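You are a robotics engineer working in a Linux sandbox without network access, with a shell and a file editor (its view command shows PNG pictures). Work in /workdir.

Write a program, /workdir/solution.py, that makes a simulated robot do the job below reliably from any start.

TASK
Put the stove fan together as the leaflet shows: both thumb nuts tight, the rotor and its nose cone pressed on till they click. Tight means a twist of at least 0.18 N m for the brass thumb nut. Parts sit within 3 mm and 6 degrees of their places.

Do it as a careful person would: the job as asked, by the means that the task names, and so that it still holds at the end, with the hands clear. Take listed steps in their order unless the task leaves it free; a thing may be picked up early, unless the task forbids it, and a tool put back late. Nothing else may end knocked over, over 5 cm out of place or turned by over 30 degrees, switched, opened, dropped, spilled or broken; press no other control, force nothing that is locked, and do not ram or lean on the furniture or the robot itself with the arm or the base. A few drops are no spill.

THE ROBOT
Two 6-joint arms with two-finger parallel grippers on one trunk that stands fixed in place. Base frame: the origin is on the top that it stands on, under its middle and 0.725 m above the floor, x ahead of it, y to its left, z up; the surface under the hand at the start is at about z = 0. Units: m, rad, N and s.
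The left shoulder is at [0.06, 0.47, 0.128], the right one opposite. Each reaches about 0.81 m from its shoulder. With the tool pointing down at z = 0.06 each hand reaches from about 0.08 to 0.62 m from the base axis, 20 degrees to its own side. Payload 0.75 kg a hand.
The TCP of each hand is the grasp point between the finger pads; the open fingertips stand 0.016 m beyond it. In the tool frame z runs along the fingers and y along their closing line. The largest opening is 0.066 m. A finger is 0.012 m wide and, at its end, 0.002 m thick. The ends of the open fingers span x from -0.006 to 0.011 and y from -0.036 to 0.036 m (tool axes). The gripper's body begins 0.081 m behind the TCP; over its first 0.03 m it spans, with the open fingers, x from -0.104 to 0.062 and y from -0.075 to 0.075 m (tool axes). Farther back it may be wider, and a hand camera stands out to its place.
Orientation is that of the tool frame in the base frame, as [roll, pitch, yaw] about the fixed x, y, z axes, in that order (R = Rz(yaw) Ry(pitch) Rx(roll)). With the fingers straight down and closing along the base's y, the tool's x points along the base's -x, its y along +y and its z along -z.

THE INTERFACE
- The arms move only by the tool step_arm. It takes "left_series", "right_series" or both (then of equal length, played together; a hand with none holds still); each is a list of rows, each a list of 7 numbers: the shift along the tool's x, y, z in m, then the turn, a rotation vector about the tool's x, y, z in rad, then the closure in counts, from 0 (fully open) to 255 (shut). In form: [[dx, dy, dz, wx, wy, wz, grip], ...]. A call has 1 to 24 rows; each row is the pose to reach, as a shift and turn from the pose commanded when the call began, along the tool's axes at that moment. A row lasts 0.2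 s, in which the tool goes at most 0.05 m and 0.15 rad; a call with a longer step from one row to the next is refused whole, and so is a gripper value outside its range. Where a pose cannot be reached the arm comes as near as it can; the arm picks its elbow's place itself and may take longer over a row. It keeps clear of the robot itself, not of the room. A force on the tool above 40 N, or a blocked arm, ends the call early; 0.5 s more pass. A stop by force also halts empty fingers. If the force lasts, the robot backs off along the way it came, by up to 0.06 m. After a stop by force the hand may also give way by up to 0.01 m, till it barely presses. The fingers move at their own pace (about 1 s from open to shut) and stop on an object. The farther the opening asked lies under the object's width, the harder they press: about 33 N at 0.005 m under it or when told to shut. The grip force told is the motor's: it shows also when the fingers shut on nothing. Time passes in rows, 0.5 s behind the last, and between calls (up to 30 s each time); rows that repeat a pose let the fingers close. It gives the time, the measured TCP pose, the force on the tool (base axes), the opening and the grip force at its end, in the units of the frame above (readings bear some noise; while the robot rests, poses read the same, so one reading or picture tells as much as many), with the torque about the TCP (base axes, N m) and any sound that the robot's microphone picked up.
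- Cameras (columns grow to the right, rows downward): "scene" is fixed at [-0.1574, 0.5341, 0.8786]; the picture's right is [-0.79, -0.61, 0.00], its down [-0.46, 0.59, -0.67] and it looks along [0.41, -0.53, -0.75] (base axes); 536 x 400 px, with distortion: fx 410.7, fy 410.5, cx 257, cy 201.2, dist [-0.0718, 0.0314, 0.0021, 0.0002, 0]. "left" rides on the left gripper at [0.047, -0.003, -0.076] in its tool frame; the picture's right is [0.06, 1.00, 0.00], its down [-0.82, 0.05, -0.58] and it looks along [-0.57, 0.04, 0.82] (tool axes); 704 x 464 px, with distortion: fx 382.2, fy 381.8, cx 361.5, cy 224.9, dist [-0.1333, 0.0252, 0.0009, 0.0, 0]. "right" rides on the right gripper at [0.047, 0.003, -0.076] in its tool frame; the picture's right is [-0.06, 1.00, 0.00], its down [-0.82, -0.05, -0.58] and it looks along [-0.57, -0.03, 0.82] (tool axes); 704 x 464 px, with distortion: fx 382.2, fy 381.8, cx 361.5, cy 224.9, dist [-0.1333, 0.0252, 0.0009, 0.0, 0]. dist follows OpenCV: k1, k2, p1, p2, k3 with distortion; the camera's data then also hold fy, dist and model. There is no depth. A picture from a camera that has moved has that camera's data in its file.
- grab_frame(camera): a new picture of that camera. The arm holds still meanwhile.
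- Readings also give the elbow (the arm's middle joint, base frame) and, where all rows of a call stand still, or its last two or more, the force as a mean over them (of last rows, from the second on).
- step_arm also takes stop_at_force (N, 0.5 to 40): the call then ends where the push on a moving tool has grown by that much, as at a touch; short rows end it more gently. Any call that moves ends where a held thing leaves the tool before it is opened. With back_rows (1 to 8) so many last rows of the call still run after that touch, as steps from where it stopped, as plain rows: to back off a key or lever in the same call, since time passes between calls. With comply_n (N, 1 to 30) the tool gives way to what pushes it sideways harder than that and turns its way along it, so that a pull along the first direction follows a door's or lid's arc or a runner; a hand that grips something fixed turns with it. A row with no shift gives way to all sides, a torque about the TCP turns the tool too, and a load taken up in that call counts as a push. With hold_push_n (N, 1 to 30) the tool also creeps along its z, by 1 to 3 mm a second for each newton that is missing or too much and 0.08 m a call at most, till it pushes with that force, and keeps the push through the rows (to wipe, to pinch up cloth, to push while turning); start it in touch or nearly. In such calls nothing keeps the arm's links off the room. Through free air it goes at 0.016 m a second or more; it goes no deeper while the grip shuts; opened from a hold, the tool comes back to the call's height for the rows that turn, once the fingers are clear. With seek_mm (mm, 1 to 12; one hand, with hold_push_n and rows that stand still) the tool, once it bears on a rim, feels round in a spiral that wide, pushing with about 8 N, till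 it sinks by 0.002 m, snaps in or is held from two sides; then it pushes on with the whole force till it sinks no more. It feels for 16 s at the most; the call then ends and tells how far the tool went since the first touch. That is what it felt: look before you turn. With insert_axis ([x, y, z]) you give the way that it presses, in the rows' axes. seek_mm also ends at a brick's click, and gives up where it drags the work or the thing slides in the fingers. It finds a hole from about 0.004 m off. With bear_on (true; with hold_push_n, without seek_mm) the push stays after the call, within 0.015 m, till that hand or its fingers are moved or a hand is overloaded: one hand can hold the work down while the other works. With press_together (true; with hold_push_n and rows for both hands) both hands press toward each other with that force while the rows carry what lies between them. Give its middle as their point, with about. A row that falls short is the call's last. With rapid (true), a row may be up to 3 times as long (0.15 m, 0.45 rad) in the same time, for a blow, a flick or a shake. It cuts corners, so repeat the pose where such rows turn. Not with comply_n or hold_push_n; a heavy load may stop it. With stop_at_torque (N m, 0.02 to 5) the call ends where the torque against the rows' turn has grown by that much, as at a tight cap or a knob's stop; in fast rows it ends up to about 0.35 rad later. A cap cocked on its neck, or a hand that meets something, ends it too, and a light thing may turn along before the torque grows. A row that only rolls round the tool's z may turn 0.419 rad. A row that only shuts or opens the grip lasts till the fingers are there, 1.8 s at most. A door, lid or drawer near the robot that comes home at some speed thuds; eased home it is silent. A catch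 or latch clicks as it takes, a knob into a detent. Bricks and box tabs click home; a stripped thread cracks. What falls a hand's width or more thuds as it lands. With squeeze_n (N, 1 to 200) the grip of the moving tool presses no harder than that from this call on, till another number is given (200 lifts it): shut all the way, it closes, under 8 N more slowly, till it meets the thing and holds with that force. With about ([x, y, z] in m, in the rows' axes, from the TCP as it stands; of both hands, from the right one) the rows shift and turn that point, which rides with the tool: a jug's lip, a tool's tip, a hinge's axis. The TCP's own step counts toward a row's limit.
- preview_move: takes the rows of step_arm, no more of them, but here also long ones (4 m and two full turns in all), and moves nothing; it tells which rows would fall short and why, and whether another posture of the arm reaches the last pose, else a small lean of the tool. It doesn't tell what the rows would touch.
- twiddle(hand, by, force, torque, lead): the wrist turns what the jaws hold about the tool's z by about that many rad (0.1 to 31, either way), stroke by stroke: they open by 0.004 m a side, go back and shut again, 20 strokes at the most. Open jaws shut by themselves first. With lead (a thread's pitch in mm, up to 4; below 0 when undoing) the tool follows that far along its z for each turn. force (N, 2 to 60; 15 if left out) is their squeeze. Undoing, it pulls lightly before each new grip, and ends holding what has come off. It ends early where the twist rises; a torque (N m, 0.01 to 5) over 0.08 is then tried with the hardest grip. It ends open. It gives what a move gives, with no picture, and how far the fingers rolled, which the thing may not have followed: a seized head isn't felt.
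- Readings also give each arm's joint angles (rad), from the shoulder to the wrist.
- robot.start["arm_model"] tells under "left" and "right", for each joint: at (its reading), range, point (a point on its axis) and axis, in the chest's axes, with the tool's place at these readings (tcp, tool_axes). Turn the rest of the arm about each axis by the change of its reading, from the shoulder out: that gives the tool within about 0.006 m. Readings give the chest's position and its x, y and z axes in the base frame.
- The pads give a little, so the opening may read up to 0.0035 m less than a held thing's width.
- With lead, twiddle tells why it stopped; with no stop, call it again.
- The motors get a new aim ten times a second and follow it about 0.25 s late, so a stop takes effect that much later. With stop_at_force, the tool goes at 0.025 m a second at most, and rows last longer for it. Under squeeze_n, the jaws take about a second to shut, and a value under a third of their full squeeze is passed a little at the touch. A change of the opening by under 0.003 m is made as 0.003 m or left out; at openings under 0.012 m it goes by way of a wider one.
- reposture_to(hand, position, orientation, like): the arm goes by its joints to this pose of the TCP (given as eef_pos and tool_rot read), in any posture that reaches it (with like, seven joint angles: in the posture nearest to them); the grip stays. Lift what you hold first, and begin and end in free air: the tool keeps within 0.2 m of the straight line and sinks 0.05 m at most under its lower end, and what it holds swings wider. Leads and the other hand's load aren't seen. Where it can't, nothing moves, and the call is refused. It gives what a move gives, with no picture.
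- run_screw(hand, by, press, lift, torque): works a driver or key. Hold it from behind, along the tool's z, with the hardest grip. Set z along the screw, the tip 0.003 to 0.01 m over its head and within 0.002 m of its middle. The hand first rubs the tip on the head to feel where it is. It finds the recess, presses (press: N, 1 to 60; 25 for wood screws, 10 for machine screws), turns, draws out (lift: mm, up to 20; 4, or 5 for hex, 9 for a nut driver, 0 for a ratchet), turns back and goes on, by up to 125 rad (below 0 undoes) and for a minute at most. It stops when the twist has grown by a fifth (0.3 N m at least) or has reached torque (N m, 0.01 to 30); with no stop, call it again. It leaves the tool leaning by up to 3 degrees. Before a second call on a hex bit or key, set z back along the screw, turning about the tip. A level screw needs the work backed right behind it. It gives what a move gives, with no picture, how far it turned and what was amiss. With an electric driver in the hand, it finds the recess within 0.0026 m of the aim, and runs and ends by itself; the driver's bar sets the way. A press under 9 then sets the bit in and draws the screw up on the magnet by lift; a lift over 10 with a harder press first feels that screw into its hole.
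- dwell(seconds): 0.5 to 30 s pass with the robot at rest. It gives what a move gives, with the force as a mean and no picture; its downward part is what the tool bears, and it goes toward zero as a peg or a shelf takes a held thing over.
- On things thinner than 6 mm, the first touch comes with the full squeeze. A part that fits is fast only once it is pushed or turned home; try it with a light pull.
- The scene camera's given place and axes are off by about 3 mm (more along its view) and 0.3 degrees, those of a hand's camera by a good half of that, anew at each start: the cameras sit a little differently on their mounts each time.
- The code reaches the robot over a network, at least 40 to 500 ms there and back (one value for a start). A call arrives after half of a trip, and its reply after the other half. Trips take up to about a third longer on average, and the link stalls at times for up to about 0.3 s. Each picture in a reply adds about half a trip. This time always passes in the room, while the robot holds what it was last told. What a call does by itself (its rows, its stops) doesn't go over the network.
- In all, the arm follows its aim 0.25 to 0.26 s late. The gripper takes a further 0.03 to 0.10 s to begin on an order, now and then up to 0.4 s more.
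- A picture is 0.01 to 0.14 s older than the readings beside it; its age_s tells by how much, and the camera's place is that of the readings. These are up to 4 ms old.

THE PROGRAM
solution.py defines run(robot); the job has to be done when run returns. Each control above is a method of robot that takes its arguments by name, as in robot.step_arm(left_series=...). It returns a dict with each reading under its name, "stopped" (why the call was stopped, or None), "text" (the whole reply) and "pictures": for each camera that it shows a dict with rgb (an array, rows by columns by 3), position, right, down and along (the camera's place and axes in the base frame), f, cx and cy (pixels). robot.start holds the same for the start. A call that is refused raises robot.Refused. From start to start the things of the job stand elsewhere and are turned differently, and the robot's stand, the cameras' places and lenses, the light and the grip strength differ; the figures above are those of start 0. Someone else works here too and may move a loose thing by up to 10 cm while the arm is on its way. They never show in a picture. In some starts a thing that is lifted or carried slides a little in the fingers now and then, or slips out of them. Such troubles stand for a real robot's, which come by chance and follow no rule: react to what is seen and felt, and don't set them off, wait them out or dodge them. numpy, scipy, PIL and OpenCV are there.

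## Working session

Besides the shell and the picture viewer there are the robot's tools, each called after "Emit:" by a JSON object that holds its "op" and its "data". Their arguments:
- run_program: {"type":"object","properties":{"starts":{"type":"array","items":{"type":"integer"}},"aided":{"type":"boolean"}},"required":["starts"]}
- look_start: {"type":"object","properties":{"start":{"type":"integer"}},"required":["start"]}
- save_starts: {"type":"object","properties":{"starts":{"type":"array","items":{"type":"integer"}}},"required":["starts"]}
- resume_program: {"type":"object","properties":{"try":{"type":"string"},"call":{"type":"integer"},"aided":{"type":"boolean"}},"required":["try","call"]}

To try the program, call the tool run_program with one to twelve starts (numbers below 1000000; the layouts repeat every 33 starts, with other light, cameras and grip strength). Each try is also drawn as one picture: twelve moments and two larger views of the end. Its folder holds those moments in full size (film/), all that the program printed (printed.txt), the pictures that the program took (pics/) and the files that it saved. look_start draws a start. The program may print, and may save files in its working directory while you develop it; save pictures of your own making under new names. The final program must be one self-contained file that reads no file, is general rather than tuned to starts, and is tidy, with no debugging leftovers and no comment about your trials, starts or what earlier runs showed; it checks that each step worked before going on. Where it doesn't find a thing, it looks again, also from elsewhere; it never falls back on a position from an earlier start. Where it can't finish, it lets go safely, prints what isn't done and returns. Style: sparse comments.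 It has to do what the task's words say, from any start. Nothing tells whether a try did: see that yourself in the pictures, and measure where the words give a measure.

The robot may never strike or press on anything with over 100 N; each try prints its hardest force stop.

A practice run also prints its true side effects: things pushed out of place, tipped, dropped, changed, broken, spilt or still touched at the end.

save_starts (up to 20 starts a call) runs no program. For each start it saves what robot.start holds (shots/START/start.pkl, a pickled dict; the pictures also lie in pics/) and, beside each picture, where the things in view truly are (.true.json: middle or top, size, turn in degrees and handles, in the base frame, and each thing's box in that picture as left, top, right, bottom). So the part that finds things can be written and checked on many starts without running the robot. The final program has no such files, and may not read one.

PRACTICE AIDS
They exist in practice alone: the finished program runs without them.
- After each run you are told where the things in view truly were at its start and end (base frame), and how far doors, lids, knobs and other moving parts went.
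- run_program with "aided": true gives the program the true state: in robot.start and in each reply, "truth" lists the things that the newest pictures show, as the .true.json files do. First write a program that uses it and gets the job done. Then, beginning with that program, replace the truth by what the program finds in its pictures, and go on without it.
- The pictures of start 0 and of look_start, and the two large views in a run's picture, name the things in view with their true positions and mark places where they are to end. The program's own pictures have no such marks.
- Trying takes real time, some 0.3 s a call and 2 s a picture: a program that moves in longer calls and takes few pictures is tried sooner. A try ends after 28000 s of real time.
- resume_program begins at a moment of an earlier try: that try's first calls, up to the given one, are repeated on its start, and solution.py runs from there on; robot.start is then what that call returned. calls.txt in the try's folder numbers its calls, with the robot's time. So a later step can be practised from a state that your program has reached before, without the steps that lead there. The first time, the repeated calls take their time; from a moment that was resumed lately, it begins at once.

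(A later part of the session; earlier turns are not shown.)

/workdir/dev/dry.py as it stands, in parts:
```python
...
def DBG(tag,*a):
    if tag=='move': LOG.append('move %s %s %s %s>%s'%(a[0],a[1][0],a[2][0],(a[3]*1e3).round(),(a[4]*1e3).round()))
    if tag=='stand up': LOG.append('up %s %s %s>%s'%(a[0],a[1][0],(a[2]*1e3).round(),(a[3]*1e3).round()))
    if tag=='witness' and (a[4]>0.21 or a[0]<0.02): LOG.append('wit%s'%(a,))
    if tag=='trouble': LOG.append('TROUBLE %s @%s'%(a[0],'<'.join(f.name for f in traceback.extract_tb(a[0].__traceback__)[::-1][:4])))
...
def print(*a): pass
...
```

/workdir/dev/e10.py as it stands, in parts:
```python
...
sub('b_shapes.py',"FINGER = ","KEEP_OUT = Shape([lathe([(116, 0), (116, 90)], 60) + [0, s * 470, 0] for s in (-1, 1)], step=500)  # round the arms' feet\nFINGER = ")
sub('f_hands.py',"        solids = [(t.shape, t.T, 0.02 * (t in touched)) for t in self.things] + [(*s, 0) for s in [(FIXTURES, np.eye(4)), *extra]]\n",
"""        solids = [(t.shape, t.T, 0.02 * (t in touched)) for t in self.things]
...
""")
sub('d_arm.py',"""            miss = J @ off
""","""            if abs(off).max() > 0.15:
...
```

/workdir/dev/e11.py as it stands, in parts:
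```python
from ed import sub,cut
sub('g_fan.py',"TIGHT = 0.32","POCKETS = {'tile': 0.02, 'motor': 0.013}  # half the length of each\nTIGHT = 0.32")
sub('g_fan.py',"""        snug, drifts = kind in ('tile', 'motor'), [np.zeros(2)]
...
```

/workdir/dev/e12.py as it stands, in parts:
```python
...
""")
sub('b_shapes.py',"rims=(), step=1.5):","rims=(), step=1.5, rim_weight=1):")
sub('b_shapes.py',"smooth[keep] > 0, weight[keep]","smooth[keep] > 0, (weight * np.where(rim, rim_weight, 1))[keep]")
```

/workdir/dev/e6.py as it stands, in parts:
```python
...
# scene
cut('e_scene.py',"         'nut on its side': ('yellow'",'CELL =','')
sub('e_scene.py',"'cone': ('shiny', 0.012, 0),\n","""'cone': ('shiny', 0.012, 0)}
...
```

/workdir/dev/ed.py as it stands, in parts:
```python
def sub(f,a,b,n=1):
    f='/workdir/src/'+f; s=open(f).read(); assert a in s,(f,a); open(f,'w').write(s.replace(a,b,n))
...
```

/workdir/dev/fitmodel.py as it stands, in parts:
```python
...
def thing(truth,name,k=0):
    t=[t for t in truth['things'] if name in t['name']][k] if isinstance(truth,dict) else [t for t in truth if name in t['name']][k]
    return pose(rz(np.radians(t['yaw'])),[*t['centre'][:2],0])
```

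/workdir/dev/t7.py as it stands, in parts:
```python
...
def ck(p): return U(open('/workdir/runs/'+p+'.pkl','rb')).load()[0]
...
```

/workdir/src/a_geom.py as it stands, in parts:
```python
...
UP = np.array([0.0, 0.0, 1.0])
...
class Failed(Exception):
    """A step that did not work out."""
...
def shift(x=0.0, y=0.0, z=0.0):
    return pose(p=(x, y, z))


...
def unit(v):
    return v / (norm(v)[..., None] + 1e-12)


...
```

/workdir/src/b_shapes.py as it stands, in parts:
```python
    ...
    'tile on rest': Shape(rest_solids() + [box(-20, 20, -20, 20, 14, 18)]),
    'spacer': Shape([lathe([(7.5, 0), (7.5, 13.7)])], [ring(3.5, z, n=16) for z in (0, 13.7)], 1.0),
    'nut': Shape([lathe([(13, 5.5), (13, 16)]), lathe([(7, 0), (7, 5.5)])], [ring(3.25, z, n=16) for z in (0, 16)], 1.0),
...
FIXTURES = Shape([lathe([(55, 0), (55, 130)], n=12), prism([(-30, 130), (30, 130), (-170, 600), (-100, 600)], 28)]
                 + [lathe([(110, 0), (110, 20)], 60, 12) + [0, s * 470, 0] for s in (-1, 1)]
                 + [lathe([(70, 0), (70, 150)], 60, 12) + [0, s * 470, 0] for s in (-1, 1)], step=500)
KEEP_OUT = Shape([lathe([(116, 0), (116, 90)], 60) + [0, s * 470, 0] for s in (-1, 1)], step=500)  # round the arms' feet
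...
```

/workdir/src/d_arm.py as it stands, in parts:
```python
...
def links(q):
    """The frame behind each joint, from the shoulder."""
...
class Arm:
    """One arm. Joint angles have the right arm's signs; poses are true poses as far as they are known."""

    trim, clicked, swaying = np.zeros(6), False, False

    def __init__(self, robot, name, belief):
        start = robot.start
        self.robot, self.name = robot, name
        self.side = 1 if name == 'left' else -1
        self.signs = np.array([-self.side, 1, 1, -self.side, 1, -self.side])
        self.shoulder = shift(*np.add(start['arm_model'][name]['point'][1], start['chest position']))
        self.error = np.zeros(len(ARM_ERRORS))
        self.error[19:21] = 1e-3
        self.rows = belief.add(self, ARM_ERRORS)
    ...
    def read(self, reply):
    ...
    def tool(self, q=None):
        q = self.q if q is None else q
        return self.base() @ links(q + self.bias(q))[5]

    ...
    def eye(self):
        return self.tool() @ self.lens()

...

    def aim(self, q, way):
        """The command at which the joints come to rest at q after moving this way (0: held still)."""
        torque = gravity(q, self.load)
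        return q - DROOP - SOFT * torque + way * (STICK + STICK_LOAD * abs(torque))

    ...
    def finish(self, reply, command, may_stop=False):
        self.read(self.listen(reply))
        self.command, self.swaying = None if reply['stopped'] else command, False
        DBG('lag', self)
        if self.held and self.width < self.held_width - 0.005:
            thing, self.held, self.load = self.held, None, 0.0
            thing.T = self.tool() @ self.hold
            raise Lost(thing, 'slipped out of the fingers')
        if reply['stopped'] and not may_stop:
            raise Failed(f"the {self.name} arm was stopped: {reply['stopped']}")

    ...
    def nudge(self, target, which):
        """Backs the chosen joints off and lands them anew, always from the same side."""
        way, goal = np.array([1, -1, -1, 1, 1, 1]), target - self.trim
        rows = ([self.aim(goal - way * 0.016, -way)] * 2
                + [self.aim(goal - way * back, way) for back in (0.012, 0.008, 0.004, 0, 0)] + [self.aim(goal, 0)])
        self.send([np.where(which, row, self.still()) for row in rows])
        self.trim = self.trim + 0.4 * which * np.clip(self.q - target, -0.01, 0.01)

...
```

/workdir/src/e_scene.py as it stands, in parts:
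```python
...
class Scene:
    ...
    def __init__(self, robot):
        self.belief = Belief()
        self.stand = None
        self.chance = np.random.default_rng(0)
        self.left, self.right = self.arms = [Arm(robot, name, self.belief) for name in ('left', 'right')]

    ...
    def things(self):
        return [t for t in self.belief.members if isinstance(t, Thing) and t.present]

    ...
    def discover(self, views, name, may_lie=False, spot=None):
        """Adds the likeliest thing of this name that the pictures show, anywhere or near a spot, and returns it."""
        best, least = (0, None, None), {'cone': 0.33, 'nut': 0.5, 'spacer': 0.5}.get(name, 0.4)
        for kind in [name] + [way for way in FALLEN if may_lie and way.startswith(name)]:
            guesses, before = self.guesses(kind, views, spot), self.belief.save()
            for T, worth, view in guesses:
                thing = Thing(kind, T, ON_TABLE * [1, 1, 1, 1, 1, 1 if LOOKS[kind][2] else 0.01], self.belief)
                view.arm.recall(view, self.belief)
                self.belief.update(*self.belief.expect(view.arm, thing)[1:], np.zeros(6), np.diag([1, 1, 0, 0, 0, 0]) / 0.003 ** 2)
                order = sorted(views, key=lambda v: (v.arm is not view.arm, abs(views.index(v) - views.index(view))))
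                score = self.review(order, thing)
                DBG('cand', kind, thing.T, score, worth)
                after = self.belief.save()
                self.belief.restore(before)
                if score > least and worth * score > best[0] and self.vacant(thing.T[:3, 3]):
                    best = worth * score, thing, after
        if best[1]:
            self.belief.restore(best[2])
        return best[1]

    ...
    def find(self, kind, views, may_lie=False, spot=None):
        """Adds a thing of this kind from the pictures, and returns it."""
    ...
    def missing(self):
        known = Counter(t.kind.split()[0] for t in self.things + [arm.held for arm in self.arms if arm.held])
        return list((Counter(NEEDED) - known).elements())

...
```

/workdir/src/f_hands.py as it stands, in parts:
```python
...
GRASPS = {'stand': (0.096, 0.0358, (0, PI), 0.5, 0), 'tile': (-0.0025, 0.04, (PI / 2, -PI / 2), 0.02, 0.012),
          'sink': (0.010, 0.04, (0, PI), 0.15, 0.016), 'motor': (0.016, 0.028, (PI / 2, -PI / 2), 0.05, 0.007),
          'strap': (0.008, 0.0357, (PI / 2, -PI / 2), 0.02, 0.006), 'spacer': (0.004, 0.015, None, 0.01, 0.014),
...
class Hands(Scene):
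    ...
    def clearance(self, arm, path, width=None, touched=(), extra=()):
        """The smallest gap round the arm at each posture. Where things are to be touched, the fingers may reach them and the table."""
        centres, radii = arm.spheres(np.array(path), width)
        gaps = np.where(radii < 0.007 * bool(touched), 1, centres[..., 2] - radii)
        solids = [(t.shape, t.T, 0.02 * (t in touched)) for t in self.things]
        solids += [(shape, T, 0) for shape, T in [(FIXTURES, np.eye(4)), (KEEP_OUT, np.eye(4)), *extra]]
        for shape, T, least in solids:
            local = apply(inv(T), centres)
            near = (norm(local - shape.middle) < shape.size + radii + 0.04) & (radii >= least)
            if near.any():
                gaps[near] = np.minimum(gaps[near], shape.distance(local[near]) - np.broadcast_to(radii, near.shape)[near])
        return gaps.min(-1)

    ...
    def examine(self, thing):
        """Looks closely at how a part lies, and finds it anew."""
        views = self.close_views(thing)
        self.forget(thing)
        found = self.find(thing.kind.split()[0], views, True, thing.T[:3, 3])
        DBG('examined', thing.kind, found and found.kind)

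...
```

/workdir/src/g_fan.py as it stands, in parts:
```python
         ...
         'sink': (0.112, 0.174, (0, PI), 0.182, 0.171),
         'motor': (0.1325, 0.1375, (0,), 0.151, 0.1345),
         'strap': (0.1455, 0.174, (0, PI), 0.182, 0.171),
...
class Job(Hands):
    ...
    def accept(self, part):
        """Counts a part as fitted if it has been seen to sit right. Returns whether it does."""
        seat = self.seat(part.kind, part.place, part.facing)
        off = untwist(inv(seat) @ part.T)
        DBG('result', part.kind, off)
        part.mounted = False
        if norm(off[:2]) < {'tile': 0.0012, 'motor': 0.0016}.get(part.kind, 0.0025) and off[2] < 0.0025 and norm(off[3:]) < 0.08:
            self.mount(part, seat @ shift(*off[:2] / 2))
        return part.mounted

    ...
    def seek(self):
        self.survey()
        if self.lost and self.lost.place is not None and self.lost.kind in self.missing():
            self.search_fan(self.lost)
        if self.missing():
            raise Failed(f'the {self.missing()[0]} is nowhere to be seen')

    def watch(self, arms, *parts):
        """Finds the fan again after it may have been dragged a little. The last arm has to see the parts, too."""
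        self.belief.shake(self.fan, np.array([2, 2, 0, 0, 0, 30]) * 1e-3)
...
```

```bash
cd /workdir/dev; cat > e13.py <<'E'
from ed import sub,cut
sub('b_shapes.py',"for z in (0, 13.7)], 1.0)","for z in (0, 13.7)], 1.0, 3)")
sub('d_arm.py',"self.trim = self.trim + 0.4 * which * np.clip(self.q - target, -0.01, 0.01)","self.trim = np.clip(self.trim + 0.4 * which * np.clip(self.q - target, -0.01, 0.01), -0.012, 0.012)")
sub('d_arm.py',"""    trim, clicked, swaying = np.zeros(6), False, False
""","""    trim, clicked, swaying = np.zeros(6), False, False
    shyness = 0.0  # more room that it leaves round its foot
""")
sub('d_arm.py',"""        self.command, self.swaying = None if reply['stopped'] else command, False
""","""        barred = f'{self.name} hand out of reach' in reply['text']
        self.command, self.swaying = None if reply['stopped'] or barred else command, False
""")
sub('d_arm.py',"""        if reply['stopped'] and not may_stop:""","""        if barred:
            self.shyness = min(self.shyness + 0.006, 0.02)
            raise Failed(f'the {self.name} arm fell short of its goal')
        if reply['stopped'] and not may_stop:""")
sub('d_arm.py',"""    def aim(self, q, way):""",'''    def keep_out(self, q):
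        """Where KEEP_OUT lies for the true hand, since the robot guards its body by its own readings."""
        hand = self.tool(q)[:3, 3]
        outward = unit((hand - self.shoulder[:3, 3]) * [1, 1, 0])
        return shift(*hand - (self.shoulder @ links(q)[5])[:3, 3] + self.shyness * (outward + UP))

    def aim(self, q, way):''')
sub('f_hands.py',"""        solids += [(shape, T, 0) for shape, T in [(FIXTURES, np.eye(4)), (KEEP_OUT, np.eye(4)), *extra]]
""","""        folded = max(path, key=lambda q: q[2])
        solids += [(shape, T, 0) for shape, T in [(FIXTURES, np.eye(4)), (KEEP_OUT, arm.keep_out(folded)), *extra]]
""")
sub('f_hands.py',"'motor': (0.016,","'motor': (0.017,")
sub('g_fan.py',"0.151, 0.1345)","0.151, 0.136)")
sub('g_fan.py',"{'tile': 0.0012, 'motor': 0.0016}.get(part.kind, 0.0025)","(0.0014 if part.kind == 'tile' else 0.0025)")
sub('e_scene.py',"""        self.stand = None
""","""        self.stand = None
        self.strictness = 1.0  # sinks with each search in vain
""")
sub('e_scene.py',"(0, None, None), {'cone'","(0, None, None), self.strictness * {'cone'")
sub('g_fan.py',"""        if self.missing():
            raise Failed(f'the {self.missing()[0]} is nowhere to be seen')
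""","""        if self.missing():
            self.strictness *= 0.93
            raise Failed(f'the {self.missing()[0]} is nowhere to be seen')
        self.strictness = 1.0
""")
sub('f_hands.py',"""        found = self.find(thing.kind.split()[0], views, True, thing.T[:3, 3])
        DBG('examined', thing.kind, found and found.kind)""","""        self.find(thing.kind.split()[0], views, True, thing.T[:3, 3])
        DBG('examined', thing.kind, self.things[-1].kind, self.missing())""")
E
python3 e13.py; export OMP_NUM_THREADS=1 OPENBLAS_NUM_THREADS=1; cat > t19.py <<'E'
__name__='x'; exec(open('/workdir/dev/t7.py').read())
T=[a.trim for run in sorted(glob.glob('/workdir/runs/03[1-3]*')) if '51' not in run for f in sorted(glob.glob(run+'/ck*.pkl'))[3::3] for a in ck(f[14:-4]).arms]
print(np.min(T,0)*1e3,np.max(T,0)*1e3)
E
python3 t19.py; (Q=1 timeout 560 python3 dry.py plain 0 16 > /tmp/a.txt 2>&1 & Q=1 timeout 560 python3 dry.py plain 16 33 > /tmp/b.txt 2>&1; wait); cat /tmp/a.txt /tmp/b.txt | cut -c1-110 | tr '\n' ';' | cut -c1-2500
```

```text
[-0.9 -3.9 -3.2 -4.3 -4.6 -3.1] [ 0.1 11.   2.9  3.   3.3  2.4]
0 ok 5s move sink r 0 [ 150 -118]>[ 160 -180]; TROUBLE 'NoneType' object has no attribute 'fit' @cocked<fit_pa;1 ok 7s move cone r 0 [150 -96]>[ 160 -150]; TROUBLE 'NoneType' object has no attribute 'fit' @cocked<fit_part;2 ok 4s TROUBLE 'NoneType' object has no attribute 'fit' @cocked<fit_part<work;3 ok 7s move sink r 0 [253  27]>[ 100 -150]; move motor l 0 [291  97]>[280 120]; TROUBLE 'NoneType' object has;4 ok 7s move sink l 0 [152  23]>[160 120]; move nut l 0 [264 -13]>[370  -0]; TROUBLE 'NoneType' object has no ;5 ok 5s TROUBLE 'NoneType' object has no attribute 'fit' @cocked<fit_part<work;6 ok 7s move spacer l 0 [312  58]>[370  30]; TROUBLE 'NoneType' object has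 no attribute 'fit' @cocked<fit_part;7 ok 12s TROUBLE 'NoneType' object has no attribute 'fit' @cocked<fit_part<work; move nut l 0.25 [366  76]>[40;8 ok 10s move spacer r 0 [270  29]>[ 220 -150]; move rotor r 0 [141 -27]>[ 100 -180]; TROUBLE 'NoneType' objec;9 ok 6s TROUBLE 'NoneType' object has no attribute 'fit' @cocked<fit_part<work;10 ok 6s move sink r 0 [ 186 -115]>[ 160 -180]; move spacer r 0 [269 -92]>[ 310 -120]; TROUBLE 'NoneType' obje;11 ok 9s move sink l 0 [144  95]>[130 120]; move spacer r 0.25 [ 206 -105]>[ 160 -150]; TROUBLE 'NoneType' obj;12 ok 7s move sink l 0 [184  74]>[160 180]; TROUBLE 'NoneType' object has no attribute 'fit' @cocked<fit_part<;13 ok 4s TROUBLE 'NoneType' object has no attribute 'fit' @cocked<fit_part<work;14 ok 8s move sink l 0.25 [116  25]>[130 120]; move spacer l 0 [180  17]>[280 120]; move spacer l 0 [306  56]>;15 ok 5s move motor l 0 [316  81]>[340  90]; TROUBLE 'NoneType' object has no attribute 'fit' @cocked<fit_part;16 ok 14s move spacer l 0.65 [105  33]>[100 120]; move stand l 0 [221   8]>[250  -0]; move spacer r 0 [151  27;17 ok 6s move sink r 0 [149 -80]>[ 160 -150]; move spacer l 0 [221  34]>[220 120]; TROUBLE 'NoneType' object h;18 ok 8s move cone l 0 [273 -16]>[340  60]; move tile l 0.25 [143 337]>[130 240]; TROUBLE 'NoneType' object ha;19 ok 6s move spacer l 0 [190  28]>[130 120]; TROUBLE 'NoneType' object has no attribute 'fit' @cocked<fit_par;20 ok 7s move sink l 0 [200 114]>[100 150]; move cone l 0.25 [220 -69]>[ 190 -150]; TROUBLE 'NoneType' object ;21 ok 6s move nut r 0 [217 -11]>[ 310 -120]; TROUBLE 'NoneType' object has no attribute 'fit' @cocked<fit_part;22 ok 9s move strap r 0.25 [135  55]>[100 120]; move cone r 0.25 [186 -81]>[ 250 -150]; TROUBLE 'NoneType' obj;23 ok 10s move sink r 0 [186 102]>[ 100 -150]; TROUBLE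 'NoneType' object h
```

```bash
cd /workdir/src; ls -la; cat mk.sh; sh mk.sh tail_dev.py; wc -l /workdir/solution.py *.py; python -c "import ast;ast.parse(open('/workdir/solution.py').read())"; tail -15 /tmp/b.txt; free -m; df -h /workdir
```

```text
total 156
drwxr-xr-x  2 agent agent  4096 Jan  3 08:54 .
drwxr-xr-x 10 agent agent  4096 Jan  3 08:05 ..
-rw-r--r--  1 agent agent  2606 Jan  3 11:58 a_geom.py
-rw-r--r--  1 agent agent  9506 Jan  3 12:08 b_shapes.py
-rw-r--r--  1 agent agent  9120 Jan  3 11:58 c_view.py
-rw-r--r--  1 agent agent 21097 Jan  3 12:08 d_arm.py
-rw-r--r--  1 agent agent 15551 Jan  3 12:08 e_scene.py
-rw-r--r--  1 agent agent 22874 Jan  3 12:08 f_hands.py
-rw-r--r--  1 agent agent 26907 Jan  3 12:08 g_fan.py
-rw-r--r--  1 agent agent   151 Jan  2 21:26 mk.sh
-rw-r--r--  1 agent agent  4815 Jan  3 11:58 tail_dev.py
-rw-r--r--  1 agent agent  1286 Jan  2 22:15 tail_exp.py
-rw-r--r--  1 agent agent  1186 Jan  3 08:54 tail_guard.py
-rw-r--r--  1 agent agent  2009 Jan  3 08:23 tail_lay.py
-rw-r--r--  1 agent agent   283 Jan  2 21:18 tail_survey.py
cd /workdir/src; (cat [a-h]_*.py; echo "RESUME='$2'"; cat $1) > ../solution.py; python3 -c "import ast;ast.parse(open('/workdir/solution.py').read())"
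  2222 /workdir/solution.py
   118 a_geom.py
   178 b_shapes.py
   163 c_view.py
   449 d_arm.py
   282 e_scene.py
   426 f_hands.py
   530 g_fan.py
    75 tail_dev.py
    27 tail_exp.py
    23 tail_guard.py
    32 tail_lay.py
     6 tail_survey.py
  4531 total
18 ok 8s move cone l 0 [273 -16]>[340  60]; move tile l 0.25 [143 337]>[130 240]; TROUBLE 'NoneType' object has no attribute 'fit' @cocked<fit_part<work; move cone l 0 [340  60]>[370  -0]
19 ok 6s move spacer l 0 [190  28]>[130 120]; TROUBLE 'NoneType' object has no attribute 'fit' @cocked<fit_part<work
20 ok 7s move sink l 0 [200 114]>[100 150]; move cone l 0.25 [220 -69]>[ 190 -150]; TROUBLE 'NoneType' object has no attribute 'fit' @cocked<fit_part<work; move strap l 0.65 [158 342]>[220 360]
21 ok 6s move nut r 0 [217 -11]>[ 310 -120]; TROUBLE 'NoneType' object has no attribute 'fit' @cocked<fit_part<work
22 ok 9s move strap r 0.25 [135  55]>[100 120]; move cone r 0.25 [186 -81]>[ 250 -150]; TROUBLE 'NoneType' object has no attribute 'fit' @cocked<fit_part<work; move motor l 0 [382 228]>[370 210]
23 ok 10s move sink r 0 [186 102]>[ 100 -150]; TROUBLE 'NoneType' object has no attribute 'fit' @cocked<fit_part<work; move nut r 0.25 [ 146 -355]>[ 160 -330]
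24 ok 5s move sink l 0.25 [ 94 100]>[100 150]; TROUBLE 'NoneType' object has no attribute 'fit' @cocked<fit_part<work
25 ok 5s move sink l 0 [229  77]>[160 120]; TROUBLE 'NoneType' object has no attribute 'fit' @cocked<fit_part<work; move cone r 0.25 [ 198 -461]>[ 220 -420]
26 ok 6s move spacer l 0 [198  88]>[250 120]; TROUBLE 'NoneType' object has no attribute 'fit' @cocked<fit_part<work
27 ok 7s move spacer r 0.25 [103 -65]>[ 100 -150]; TROUBLE 'NoneType' object has no attribute 'fit' @cocked<fit_part<work
28 ok 22s move stand l 0 [226  22]>[220  90]; move spacer l 0.25 [116  34]>[340 150]; TROUBLE no free way for the left arm @route<travel<set_down<move; move spacer r 0.25 [116  34]>[ 100 -210]; move tile l 0.25 [181 378]>[280 360]; TROUBLE 'NoneType' object has no attribute 'fit' @cocked<fit_part<work; move motor l 0 [309 231]>[310 240]; move strap l 0.25 [358  45]>[370  30]
29 ok 5s move sink l 0 [148  86]>[100 150]; TROUBLE 'NoneType' object has no attribute 'fit' @cocked<fit_part<work; move nut r 0.25 [559 -86]>[ 460 -120]
30 ok 8s move spacer l 0 [178  74]>[190 120]; move spacer l 0 [240  22]>[340  60]; move nut r 0 [292 -18]>[340 -90]; TROUBLE 'NoneType' object has no attribute 'fit' @cocked<fit_part<work
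31 ok 9s move sink l 0.25 [87 85]>[100 120]; move spacer l 0 [270  69]>[340  60]; TROUBLE 'NoneType' object has no attribute 'fit' @cocked<fit_part<work; move spacer r 0.25 [344 -32]>[370 -30]; move cone r 0.25 [ 563 -110]>[ 460 -120]
32 ok 5s TROUBLE 'NoneType' object has no attribute 'fit' @cocked<fit_part<work
               total        used        free      shared  buff/cache   available
Mem:            3984         376        3089          13         764        3608
Swap:              0           0           0
Filesystem      Size  Used Avail Use% Mounted on
/dev/vda        252G   11G   71G  13% /
```

```bash
cd /workdir/src; cat g_fan.py
```

```text
# ---------------------------------------------------------------- the job

STUD = 0.036
FAN = Shape([box(-60, 60, -43, 43, 0, 8), box(-35, 35, -24, 24, 0, 110), box(-81, 81, -42, 24, 100, 180)], step=500)
# kind: height of its seat on the stand, height at which it must find its way in, turns that fit,
# height at which it hovers, height below which it is in
SEATS = {'tile': (0.108, 0.110, np.arange(4) * PI / 2, 0.119, 0.1091),
         'sink': (0.112, 0.174, (0, PI), 0.182, 0.171),
         'motor': (0.1325, 0.1375, (0,), 0.151, 0.136),
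         'strap': (0.1455, 0.174, (0, PI), 0.182, 0.171),
         'spacer': (0.1499, 0.174, np.arange(12) * PI / 6, 0.182, 0.171),
         'nut': (0.1639, 0.174, np.arange(12) * PI / 6, 0.182, 0.172)}
POCKETS = {'tile': 0.02, 'motor': 0.013}  # half the length of each
TIGHT = 0.32  # at the wrist's motor, whose own friction takes about 0.05 N m of it
AXLES = {'rotor': 0.0144, 'cone': 0.0074}  # length of the pin that each goes on
SPIRAL = np.array([(0, 0), (0, 0), (0, -1), (1, 0), (-1, 0), (0, 1), (1.2, -1.2), (-1.2, -1.2), (1.2, 1.2), (-1.2, 1.2)]) * MM
UNSURE = np.array([1, 1, 1.5, 40, 40, 20]) * 1e-3  # of a part that has just been let go
ROCKING = np.array([1, 2, 1, 20, 3, 10]) * 1e-3  # of the fan between the hands
PATIENCE = 7
LEAD = 0.001 / (2 * PI)  # of the studs' thread, per rad
STROKE = 2.8
SLACK = 0.0013  # left under a nut that is run down
FLATS = PI / 4  # of a thumb nut


class Job(Hands):
    site = lost = None
    tangled = False

    def in_the_way(self, site):
        """The loose things that the fan would cover or screen if it stood at the site."""
        self.stand.present = False
        near = [t for t in self.things if t.kind in GRASPS and norm(t.T[:2, 3] - site[:2, 3]) < 0.22]
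        found = [t for t in near if FAN.distance(apply(inv(site) @ t.T, t.shape.P)).min() < 0.015
                 or not self.options(t, extra=[(FAN, site)])]
        self.stand.present = True
        return found

    def place_stand(self):
        """Stands the stand where both arms reach it, with the dial toward the right arm."""
        stand = self.stand
        site = min((shift(x, -0.005) for x in (0.19, 0.18, 0.2, 0.21)), key=lambda T: len(self.in_the_way(T)))
        DBG('site', site[:2, 3], [t.kind for t in self.in_the_way(site)])
        for thing in self.in_the_way(site):
            self.shift_aside(thing, lambda T: FAN.distance(apply(inv(site) @ T, thing.shape.P)).min() > 0.04
                             and self.options(thing, T, extra=[(FAN, site)]))

        def ways(T):
            return [(cost + second, arm, hold) for cost, arm, hold in self.options(stand, T)
                    for second in [self.access(arm, stand, site, hold)[0]] if second]
        self.shift_aside(stand, ways)
        _, arm, hold = min(ways(stand.T), key=lambda w: w[0])
        self.pick(arm, stand, hold)
        self.set_down(arm, site)
        self.site = site

    def sited(self):
        return self.site is not None and (self.fan[1:] or norm(untwist(inv(self.site) @ self.stand.T) / ON_TABLE * [1, 1, 0, 0, 0, 1]) < 0.7)

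    def inspect(self, arm, seat, hold):
        """Looks at the fan with the empty hand, from where that hand will work."""
        self.take_over(arm)
        arm.set_fingers(OPEN)
        self.belief.shake(self.fan, np.array([1, 1, 0, 0, 0, 10]) * 1e-3)
        tool = seat @ inv(hold)
        for offset in (shift(0.0, -0.03 * -arm.side, 0), np.eye(4)):
            T = offset @ tool
            T[2, 3] = 0.225
            self.travel(arm, arm.reach(T))
            self.confirm(arm, self.stand)

    def seat(self, kind, x, a, z=None):
        """Where a part belongs, by the part that guides it."""
        guide = self.all('sink')[0] if kind == 'motor' else self.stand
        T = upright(guide.T)
        T = pose(about(2, yaw(T) + PI * (abs(wrap(yaw(T) - yaw(self.stand.T))) > 2)), T[:3, 3]) @ shift(x) @ turn(2, a)
        T[2, 3] = SEATS[kind][0] if z is None else z
        return T

    def ways_to_fit(self, thing, x, T=None):
        """Awkwardness, arm, pose in the hand and turn on the fan for each way to carry a part straight to its seat."""
        ways = []
        for cost, arm, hold in self.options(thing, T, [self.right] if thing.kind == 'nut' else None)[:8]:
            for a in SEATS[thing.kind][2]:
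                tool = self.seat(thing.kind, x, a) @ inv(hold)
                across = abs(tool[:3, 1] @ self.stand.T[:3, 1]) > 0.9
                q = arm.reach(shift(z=SEATS[thing.kind][3] - SEATS[thing.kind][0] + 0.025) @ tool)
                if q is not None and q[2] > 0.5 and abs(q[5]) < 2.85 and across != (thing.kind in ('motor', 'strap')):
                    ways.append((cost + 0.3 * abs(q[5] + (thing.kind == 'nut')) + 0.5 * (tool[0, 0] > 0.7), arm, hold, a))
        return sorted(ways, key=lambda w: w[0])

    def bring(self, kind, x=0.0):
        """Picks a part up and lets it hover over its seat. Returns the arm and the part's turn on the fan."""
        thing = min(self.loose(kind), key=lambda t: (self.ways_to_fit(t, x) or [[99]])[0][0])
        self.shift_aside(thing, lambda T: self.ways_to_fit(thing, x, T))
        _, arm, hold, a = self.ways_to_fit(thing, x)[0]
        self.inspect(arm, self.seat(kind, x, a), hold)
        self.pick(arm, thing, hold)
        thing.place, thing.facing = x, a
        self.hoist(arm)
        self.travel(arm, arm.reach(self.seat(kind, x, a, max(SEATS[kind][3] + 0.022, 0.2)) @ inv(arm.hold)))
        self.check_hold(arm)
        self.attend(arm, kind, self.seat(kind, x, a) @ inv(arm.hold))
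        return arm, a

    def attend(self, arm, kind, tool):
        """Has the other hand watch while this one works on a part, down to this pose of the tool."""
        q = arm.joints(tool)
        rolled = [np.where(WRIST, roll, q) for roll in np.linspace(-STROKE, STROKE, 12) if kind == 'nut']
        self.post_witness(arm, self.seat(kind, 0, 0)[:3, 3] + ((SEATS[kind][3] - SEATS[kind][0]) / 2 + 0.01) * UP, [arm.q, q] + rolled)

    def lead_in(self, arm, x, a):
        """Lowers the held part into the mouth of its seat, trying places round about till it goes in."""
        kind = arm.held.kind
        _, mouth, _, hover, inside = SEATS[kind]
        snug, drifts = kind in POCKETS, [np.zeros(2)]
        middle = 0.0005 * arm.tool()[:2, 0] * (kind == 'motor')  # a held motor seems to lie nearer the camera than it does
        for aside in np.vstack([(0, 0), SPIRAL]) * (0.5 if snug else 1.0):
            aside = middle + aside - np.sum(drifts, 0) / (len(drifts) - 0.5)
            arm.line(arm.tool(arm.hover(self.seat(kind, x, a, mouth) @ inv(arm.hold), arm.hold[:3, 3], hover - mouth)))
            self.cross_check(arm)
            arm.settle(shift(*aside) @ self.seat(kind, x, a, mouth) @ inv(arm.hold), arm.hold[:3, 3], 0.0003 if snug else 0.0006, 0.012)
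            DBG('aimed', self, arm, self.seat(kind, x, a, mouth))
            arm.lower(inside - 0.005, arm.hold[:3, 3], 5)
            self.belief.shake(self.fan, np.array([1, 1, 0, 0, 0, 10]) * 1e-3)
            self.cross_check(arm)
            off = untwist(inv(self.seat(kind, x, a, inside)) @ arm.tool() @ arm.hold)
            DBG('in', kind, off)
            if off[2] < 0 and (kind != 'tile' or norm(off[:2]) < 0.001 - off[2]):
                return
            drifts.append(np.clip(off[:2] - aside, -0.0012, 0.0012))
        raise Failed(f'the {kind} does not go in')

    def mount(self, thing, T, sigma=PLAY):
        thing.T, thing.present, thing.mounted = T, True, True
        self.belief.tie(thing, self.stand, sigma)

    def fitted(self, kind, x):
        return next((t for t in self.all(kind) if t.mounted and t.place == x), None)

    def fit_part(self, kind, x):
        rest, mouth = SEATS[kind][:2]
        arm, a = self.bring(kind, x)
        thing = arm.held
        self.lead_in(arm, x, a)
        if mouth - rest > 0.01:
            arm.line(self.seat(kind, x, a, rest + 0.005) @ inv(arm.hold), 0.004)
            if arm.lower(rest - 0.004, arm.hold[:3, 3], 6) > 0.008:
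                raise Failed(f'the {kind} does not go all the way down')
        DBG('seated', kind, untwist(inv(self.seat(kind, x, a)) @ arm.tool() @ arm.hold))
        self.release(arm, GRASPS[kind][4], 0.222 - arm.tool()[2, 3])
        self.mount(thing, self.seat(kind, x, a), UNSURE)
        if kind in POCKETS and self.cocked(self.other(arm), thing):
            raise Failed(f'the {kind} is cocked in its pocket')
        self.watch([self.other(arm), arm], thing)
        if not self.accept(thing) and not self.search_fan(thing):
            raise Failed(f'the {kind} does not sit right')

    def cocked(self, witness, part):
        """Whether a picture from the side shows the part with one edge on the rim of its pocket."""
        self.watch([witness])
        half, rim = POCKETS[part.kind], np.ptp(SEATS[part.kind][:2])
        flat = inv(witness.eye()) @ self.seat(part.kind, 0, part.facing)
        lies = [flat] + [flat @ turn(2, a) @ shift(0, half - 0.4 * rim) @ turn(0, -rim / 2 / half) @ shift(0, -half) @ turn(2, -a)
                         for a in np.arange(4) * PI / 2]
        spread, blockers = np.diag([0.6, 0.6, 0.15, 5, 5, 10]) ** 2 * 1e-6, self.blockers(witness, part.shape, flat, [part])
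        scores = [self.view.fit(part.shape, T, T, spread, (6, 4, 3, 2, 2), blockers)[2] for T in lies]
        DBG('lies', np.array(scores) / 10)
        if max(scores) > scores[0] + 0.02:
            self.mount(part, witness.eye() @ lies[np.argmax(scores)])
            part.mounted = False
        return not part.mounted

    def accept(self, part):
        """Counts a part as fitted if it has been seen to sit right. Returns whether it does."""
        seat = self.seat(part.kind, part.place, part.facing)
        off = untwist(inv(seat) @ part.T)
        DBG('result', part.kind, off)
        part.mounted = False
        if norm(off[:2]) < (0.0014 if part.kind == 'tile' else 0.0025) and off[2] < 0.0025 and norm(off[3:]) < 0.08:
            self.mount(part, seat @ shift(*off[:2] / 2))
        return part.mounted

    def search_fan(self, part):
        """Looks closely for a part where it was last seen and in its seat. Returns whether it is fitted."""
        places = [part.T] + ([self.seat(part.kind, part.place, part.facing)] if part.kind in SEATS else [])
        self.forget(part)
        part.T = places[-1]
        views = self.close_views(part)
        for view in views:
            view.arm.recall(view, self.belief)
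            self.sight_fan(view)
        before, tries = self.belief.save(), []
        for part.T in places:
            self.belief.tie(part, self.stand, 2.5 * UNSURE)
            tries.append((self.review(views, part), self.belief.save()))
            self.belief.restore(before)
        for arm in self.arms:
            arm.read(arm.reply)
        score, best = max(tries, key=lambda t: t[0])
        DBG('on the fan', part.kind, [round(t[0], 2) for t in tries])
        if score > 0.5:
            self.belief.restore(best)
            part.present = True
            part.mounted = part.kind in ('nut', *AXLES) or self.accept(part)
        return part.mounted

    def seek(self):
        self.survey()
        if self.lost and self.lost.place is not None and self.lost.kind in self.missing():
            self.search_fan(self.lost)
        if self.missing():
            self.strictness *= 0.93
            raise Failed(f'the {self.missing()[0]} is nowhere to be seen')
        self.strictness = 1.0

    def watch(self, arms, *parts):
        """Finds the fan again after it may have been dragged a little. The last arm has to see the parts, too."""
        self.belief.shake(self.fan, np.array([2, 2, 0, 0, 0, 30]) * 1e-3)
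        for arm in arms[:-1]:
            self.look(arm, self.stand, *parts)
        self.confirm(arms[-1], self.stand, *parts)

    def take_nut(self, nut):
        """Grips a nut on its stud by two flats, with the wrist wound back for a stroke."""
        arm, hold = self.right, next(self.holds(nut))
        facings = [turn(2, k * FLATS) @ inv(hold) for k in range(8)]
        facing = min(((q[5], k) for k, F in enumerate(facings) for q in [arm.reach(upright(nut.T) @ F)]
                      if q is not None and q[5] > -STROKE - 0.05))[1]

        def goal():
            return upright(nut.T) @ facings[facing]

        if norm((arm.tool() @ hold - nut.T)[:3, 3]) > 0.02:
            arm.set_fingers(OPEN)
            self.travel(arm, self.above(arm, goal(), 0.045))
            self.watch([arm], nut)
            self.attend(arm, 'nut', goal())
            arm.set_fingers(0.042)
            arm.line(arm.tool(arm.hover(goal(), PADS, 0.007)))
        else:
            arm.roll(arm.reach(goal())[5] - arm.q[5])
        self.watch(self.arms, nut)
        arm.descend(goal(), 0.007, 0.0008, 3)
        DBG('regrip', untwist(inv(goal()) @ arm.tool()), nut.T[2, 3] - SEATS['nut'][0], self.stand.T[:2, 3], yaw(self.stand.T))
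        arm.set_fingers(0)
        if abs(arm.width - GRASPS['nut'][1] + 0.001) > 0.004:
            raise Failed('the nut is not between the fingers')

    def let_nut_go(self, nut, turned):
        """Opens and lifts the fingers a little, and notes where the nut's flats now are. Returns the way it has left."""
        arm, hold = self.right, next(self.holds(nut))
        nut.T = pose(about(2, yaw(arm.tool() @ hold)), nut.T[:3, 3] - LEAD * turned * UP)
        self.belief.loosen(nut.rows, np.array([0.1, 0.1, 0.3, 1, 1, 0]) * 1e-3)
        arm.relax()
        arm.set_fingers(0.042)
        arm.line(arm.tool(arm.hover(nut.T @ inv(hold), PADS, 0.007)))
        self.watch([self.left])
        return nut.T[2, 3] - SEATS['nut'][0]

    def run_down(self, x):
        """Starts a nut on its stud and turns it down to just over its spacer, so that the sink stays level."""
        arm, nut = self.right, self.fitted('nut', x)
        if nut:
            self.take_nut(nut)
        else:
            self.lead_in(arm, x, self.bring('nut', x)[1])
            nut, arm.held, arm.load = arm.held, None, 0.0
            self.mount(nut, self.seat('nut', x, 0, (arm.tool() @ arm.hold)[2, 3]), PLAY * [1, 1, 7, 5, 5, 0.1])
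        for _ in range(14):
            start = arm.q[5]
            arm.send([arm.pressing(-1.0 * UP)] * 2)
            snug = arm.roll(np.clip((nut.T[2, 3] - SEATS['nut'][0] - SLACK) / LEAD, 0.1, STROKE - start), 0.3, stop_at_torque=0.12)
            DBG('stroke', arm.q[5] - start, snug, np.array(arm.reply[arm.name + '_ft_torque']), arm.width)
            if self.let_nut_go(nut, arm.q[5] - start) < SLACK + (0.001 if snug else 0.0004):
                nut.run_down = True
                return self.hoist(arm, 0.045)
            self.take_nut(nut)
        raise Failed('a thumb nut does not run down')

    def wring(self, torque, push):
        """Turns the gripped nut in small steps, holding the fan down by it. Returns whether it bears the torque."""
        arm, heading, borne = self.right, yaw(self.stand.T), [0, 0]
        arm.send([arm.pressing(-push * UP)] * 3)
        width = arm.width
        while arm.q[5] < STROKE - 0.3:
            arm.roll(0.025 if len(borne) < 4 or borne[-1] >= torque else np.interp(borne[-1], [0.1, 0.15, 0.3], [0.3, 0.15, 0.06]), 0.06)
            borne.append(arm.reply['right_ft_torque'][2])
            DBG('wring', arm.q[5], borne[-1], GAINS[5] * (arm.command[5] - arm.q[5]), arm.reply[arm.name + '_force'][2] / 1e3, arm.width)
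            if min(borne[-2:]) >= torque:
                return True
            if abs(arm.width - width) > 0.0005:  # the nut prises the jaws apart
                return np.mean(borne[-3:]) > 0.8 * torque
            if borne[-1] > 0.2 and len(borne) % 2:
                self.watch([self.left])
                if abs(yaw(self.stand.T) - heading) > 0.06:
                    break
        return False

    def tighten(self, x, torque):
        arm, nut = self.right, self.fitted('nut', x)
        for push in (18, 18, 20, 23, 26, 26, 26):
            self.take_nut(nut)
            start = arm.q[5]
            tight = self.wring(torque, push)
            left = self.let_nut_go(nut, arm.q[5] - start)
            DBG('tight', tight, left, self.stand.T[:2, 3], yaw(self.stand.T))
            if tight and left < 0.002:
                nut.twist = torque
                return self.hoist(arm, 0.045)
        raise Failed('a thumb nut does not come tight')

    def axle(self, kind):
        """Where the rotor or the cone belongs."""
        T = pose(self.stand.T[:3, :3] @ about(0, PI / 2), apply(self.all('motor')[0].T, np.array([0, -0.0266, 0.014])))
        if kind == 'cone':
            T[:3, 3] = apply(self.all('rotor')[0].T, 0.0246 * UP)
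        return T

    def level_tool(self, kind, hold, gap, aside=(0, 0)):
        """The tool's pose, camera aslant, with the part on its axle and this gap to its place."""
        x = inv(hold)[:3, 0]
        return self.axle(kind) @ shift(*aside, gap) @ turn(2, 0.8 - np.arctan2(x[1], x[0])) @ inv(hold)

    def behind(self, gap):
        """The left hand's pose with its fingertips this far from the back of the sink."""
        return upright(self.stand.T) @ shift(0, 0.02 + FINGERTIP + gap, 0.14) @ turn(0, PI / 2) @ turn(2, -PI / 2)

    def gap(self, kind):
        """How far the part in the right hand is from its place."""
        off = (inv(self.axle(kind)) @ self.right.tool() @ self.right.hold)[:3, 3]
        DBG('gap', kind, off)
        return off[2]

    def clicked(self):
        return self.left.clicked or self.right.clicked

    def within(self, kind, gap):
        """Whether the part has clicked or come this near to its place."""
        return self.clicked() or -0.005 < self.gap(kind) < gap

    def follow_fan(self, sigma):
        self.belief.shake(self.fan, sigma)
        for arm in self.arms:
            self.look(arm, self.stand)

    def both(self, commands, rows):
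        """Moves both arms at once. Returns the larger of their forces."""
        series = {}
        for arm, command in zip(self.arms, commands):
            series.update(arm.series(list(np.linspace(arm.command, command, rows + 1)[1:]) + [command] * 3))
        reply = self.left.robot.step_arm(**series)
        for arm, command in zip(self.arms, commands):
            arm.finish(reply, command, may_stop=True)
        if reply['stopped']:
            raise Failed(f"the press was stopped: {reply['stopped']}")
        return max(norm(reply.get(arm.name + '_mean force', reply[arm.name + '_force'])) for arm in self.arms)

    def offer(self, kind, aside):
        """Holds the part before its axle while the left hand rocks the fan into it. Returns the left hand's pose at the upright fan."""
        arm, depth = self.right, AXLES[kind]
        for gap in (0.006, 0.002):
            arm.line(self.level_tool(kind, arm.hold, depth + gap, aside), 0.2 * gap + 0.001)
            self.look(arm, self.stand)
        arm.settle(self.level_tool(kind, arm.hold, depth + 0.0015, aside), arm.hold[:3, 3], 0.0005, 0.02, -0.0005, True)
        short, backing = self.gap(kind) - depth, self.behind(0)
        for reach in (0.003, 0.0055, 0.008):
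            self.left.line(backing @ shift(z=short + reach), 0.0015)
            self.follow_fan(ROCKING)
            DBG('rock', reach, np.array(self.left.reply['left_force']) / 1e3)
            if self.within(kind, depth - 0.0033) or self.left.reply['left_force'] @ backing[:3, 2] < -8:
                break
        return backing

    def push_home(self, kind):
        """Tries places round about till the part goes onto its axle, and presses it home."""
        for aside in SPIRAL:
            backing = self.offer(kind, aside)
            for gap in (AXLES[kind] - 0.001, 0.0045, 0.003):
                if self.within(kind, gap):
                    self.squeeze(backing)
                    self.follow_fan(ROCKING)
                    backing = self.behind(0)
                    DBG('clicked', self.clicked(), self.gap(kind))
                    if self.clicked():
                        return
            if self.within(kind, 0.0025):
                return
            self.left.line(backing @ shift(z=-0.003), 0.002)
            self.right.line(self.level_tool(kind, self.right.hold, AXLES[kind] + 0.008), 0.002)
            self.let_fan_rest()
            self.follow_fan(ROCKING * [1, 1, 0, 0, 0, 1])
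            self.left.line(self.behind(0.003), 0.002)
        raise Failed(f'the {kind} does not go on')

    def let_fan_rest(self):
        self.belief.shake(self.fan, ROCKING)
        self.belief.level(self.stand)

    def squeeze(self, backing):
        """Presses with the right hand against the left, harder and harder, till it clicks."""
        left, right = self.arms
        start = right.tool() @ shift(z=(inv(backing) @ left.tool())[2, 3] + 0.001)
        goals = left.joints(backing), right.joints(start)
        self.both([arm.aim(q, np.sign(q - arm.q)) for arm, q in zip(self.arms, goals)], 6)
        along = start[:3, 2]
        for force in np.arange(2.0, 36, 2):
            if self.clicked():
                break
            ahead = right.joints(start @ shift(z=(inv(start) @ right.tool())[2, 3]))
            felt = self.both([left.pressing(-force * along, q=goals[0]), right.pressing(force * along, q=ahead)], 2)
            DBG('squeeze', int(force), np.array(left.reply['left_mean force']) / 1e3, np.array(left.reply['right_mean force']) / 1e3, untwist(inv(start) @ right.tool()), (left.tool() - backing)[:3, 3], right.width)
            if felt > 33.5:
                break
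        self.both([arm.aim(arm.q, 0) for arm in self.arms], 6)

    def press_on(self, kind):
        arm, part, depth = self.right, self.loose(kind)[0], AXLES[kind]
        self.shift_aside(part, lambda T: self.options(part, T, [arm]))
        hold = self.options(part, arms=[arm])[0][2]
        self.take_over(arm)
        self.travel(arm, arm.reach(self.level_tool(kind, hold, depth + 0.045)))
        self.watch([arm], *[t for t in self.fan if t.kind == 'rotor'])
        arm.line(self.level_tool(kind, hold, depth + 0.012))
        self.confirm(arm, self.stand)
        arm.line(self.level_tool(kind, hold, depth + 0.045))
        self.pick(arm, part, hold)
        self.hoist(arm)
        self.travel(arm, arm.reach(self.level_tool(kind, arm.hold, depth + 0.045)))
        self.check_hold(arm)
        self.travel(self.left, self.left.reach(self.behind(0.06)))
        for gap in (0.025, 0.008, 0.003):
            self.confirm(self.left, self.stand)
            self.left.line(self.behind(gap), 0.2 * gap + 0.001)
        self.look(arm, self.stand)
        arm.line(self.level_tool(kind, arm.hold, depth + 0.02), 0.005)
        self.look(arm, self.stand)
        self.left.clicked = self.right.clicked = False
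        try:
            self.push_home(kind)
        finally:
            if arm.held and self.within(kind, 0.0025):
                self.leave_on_axle(part)
        self.watch([arm], part)
        DBG('pressed', (inv(self.axle(kind)) @ part.T)[:3, 3])

    def leave_on_axle(self, part):
        arm, axle = self.right, self.axle(part.kind)
        held = inv(axle) @ arm.tool() @ arm.hold
        self.mount(part, axle @ shift(z=0 if self.clicked() else held[2, 3]) @ turn(2, yaw(held)),
                   np.array([0.5, 0.5, 1.5, 10, 10, 100 * (part.kind == 'rotor')]) * 1e-3)
        arm.held, arm.load, part.place, part.clicked = None, 0.0, 0, self.clicked()
        arm.set_fingers(0.045)
        for hand in self.arms[::-1]:
            hand.line(hand.tool() @ shift(z=-0.045))
        arm.set_fingers(OPEN)
        self.let_fan_rest()

    def get_clear(self):
        for arm in self.arms[::-1]:
            self.withdraw(arm)
        if self.stand:
            self.belief.level(self.stand)
        self.tangled = False

    def steps(self):
        """What is still to do, in order: the step's name, its method and the method's arguments."""
        if self.tangled:
            yield 'getting the hands clear', self.get_clear
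        for kind in self.missing():
            yield f'finding the {kind}', self.seek
        for arm in self.arms:
            if arm.held:
                yield f'putting the {arm.held.kind} back', self.put_back, arm
        for thing in self.things:
            if thing.kind in FALLEN:
                yield f'standing the {thing.kind.split()[0]} up', self.stand_up, thing
        if not self.sited():
            yield 'setting up the stand', self.place_stand
        for kind, x in (('tile', 0), ('sink', 0), ('motor', 0), ('strap', 0), ('spacer', STUD), ('spacer', -STUD)):
            if not self.fitted(kind, x):
                yield f'fitting the {kind}', self.fit_part, kind, x
        for x in (STUD, -STUD):
            if not getattr(self.fitted('nut', x), 'run_down', False):
                yield 'running a thumb nut down', self.run_down, x
        for x, torque in ((-STUD, 0.15), (STUD, TIGHT), (-STUD, TIGHT)):
            if getattr(self.fitted('nut', x), 'twist', 0) < torque:
                yield 'tightening a thumb nut', self.tighten, x, torque
        for kind in AXLES:
            if not self.fitted(kind, 0):
                yield f'pressing the {kind} on', self.press_on, kind

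    def work(self):
        """Does the steps, taking up again what went wrong, till all is done or one step has been tried too often."""
        tries = Counter()
        for name, method, *arguments in iter(lambda: next(self.steps(), None), None):
            tries[name] += 1
            if tries[name] > PATIENCE * (5 if self.tangled else 1):
                return
            DBG('step', self, name)
            try:
                method(*arguments)
            except Exception as trouble:
                print(f'Trouble while {name}: {trouble}')
                DBG('trouble', trouble)
                self.tangled, self.whim = True, min(self.whim + 0.1, 0.5)
                if isinstance(trouble, Lost):
                    self.lost = trouble.thing
                    self.forget(self.lost)

    def leave(self):
        """Sets down whatever is still held and takes both hands away."""
        for arm in self.arms[::-1]:
            for move in (self.withdraw, self.put_back, self.park):
                try:
                    if arm.held or move != self.put_back:
                        move(arm)
                except Exception as trouble:
                    print(f'Trouble while taking the {arm.name} hand away: {trouble}')


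def run(robot):
    job = Job(robot)
    job.work()
    job.leave()
    job.tangled = False
    left = list(dict.fromkeys(name for name, *_ in job.steps()))
    left += [f'pressing the {part.kind} till it clicks' for part in job.things if part.kind in AXLES and part.mounted and not part.clicked]
    print('Not done: ' + ', '.join(left) if left else 'The stove fan is put together.')
```

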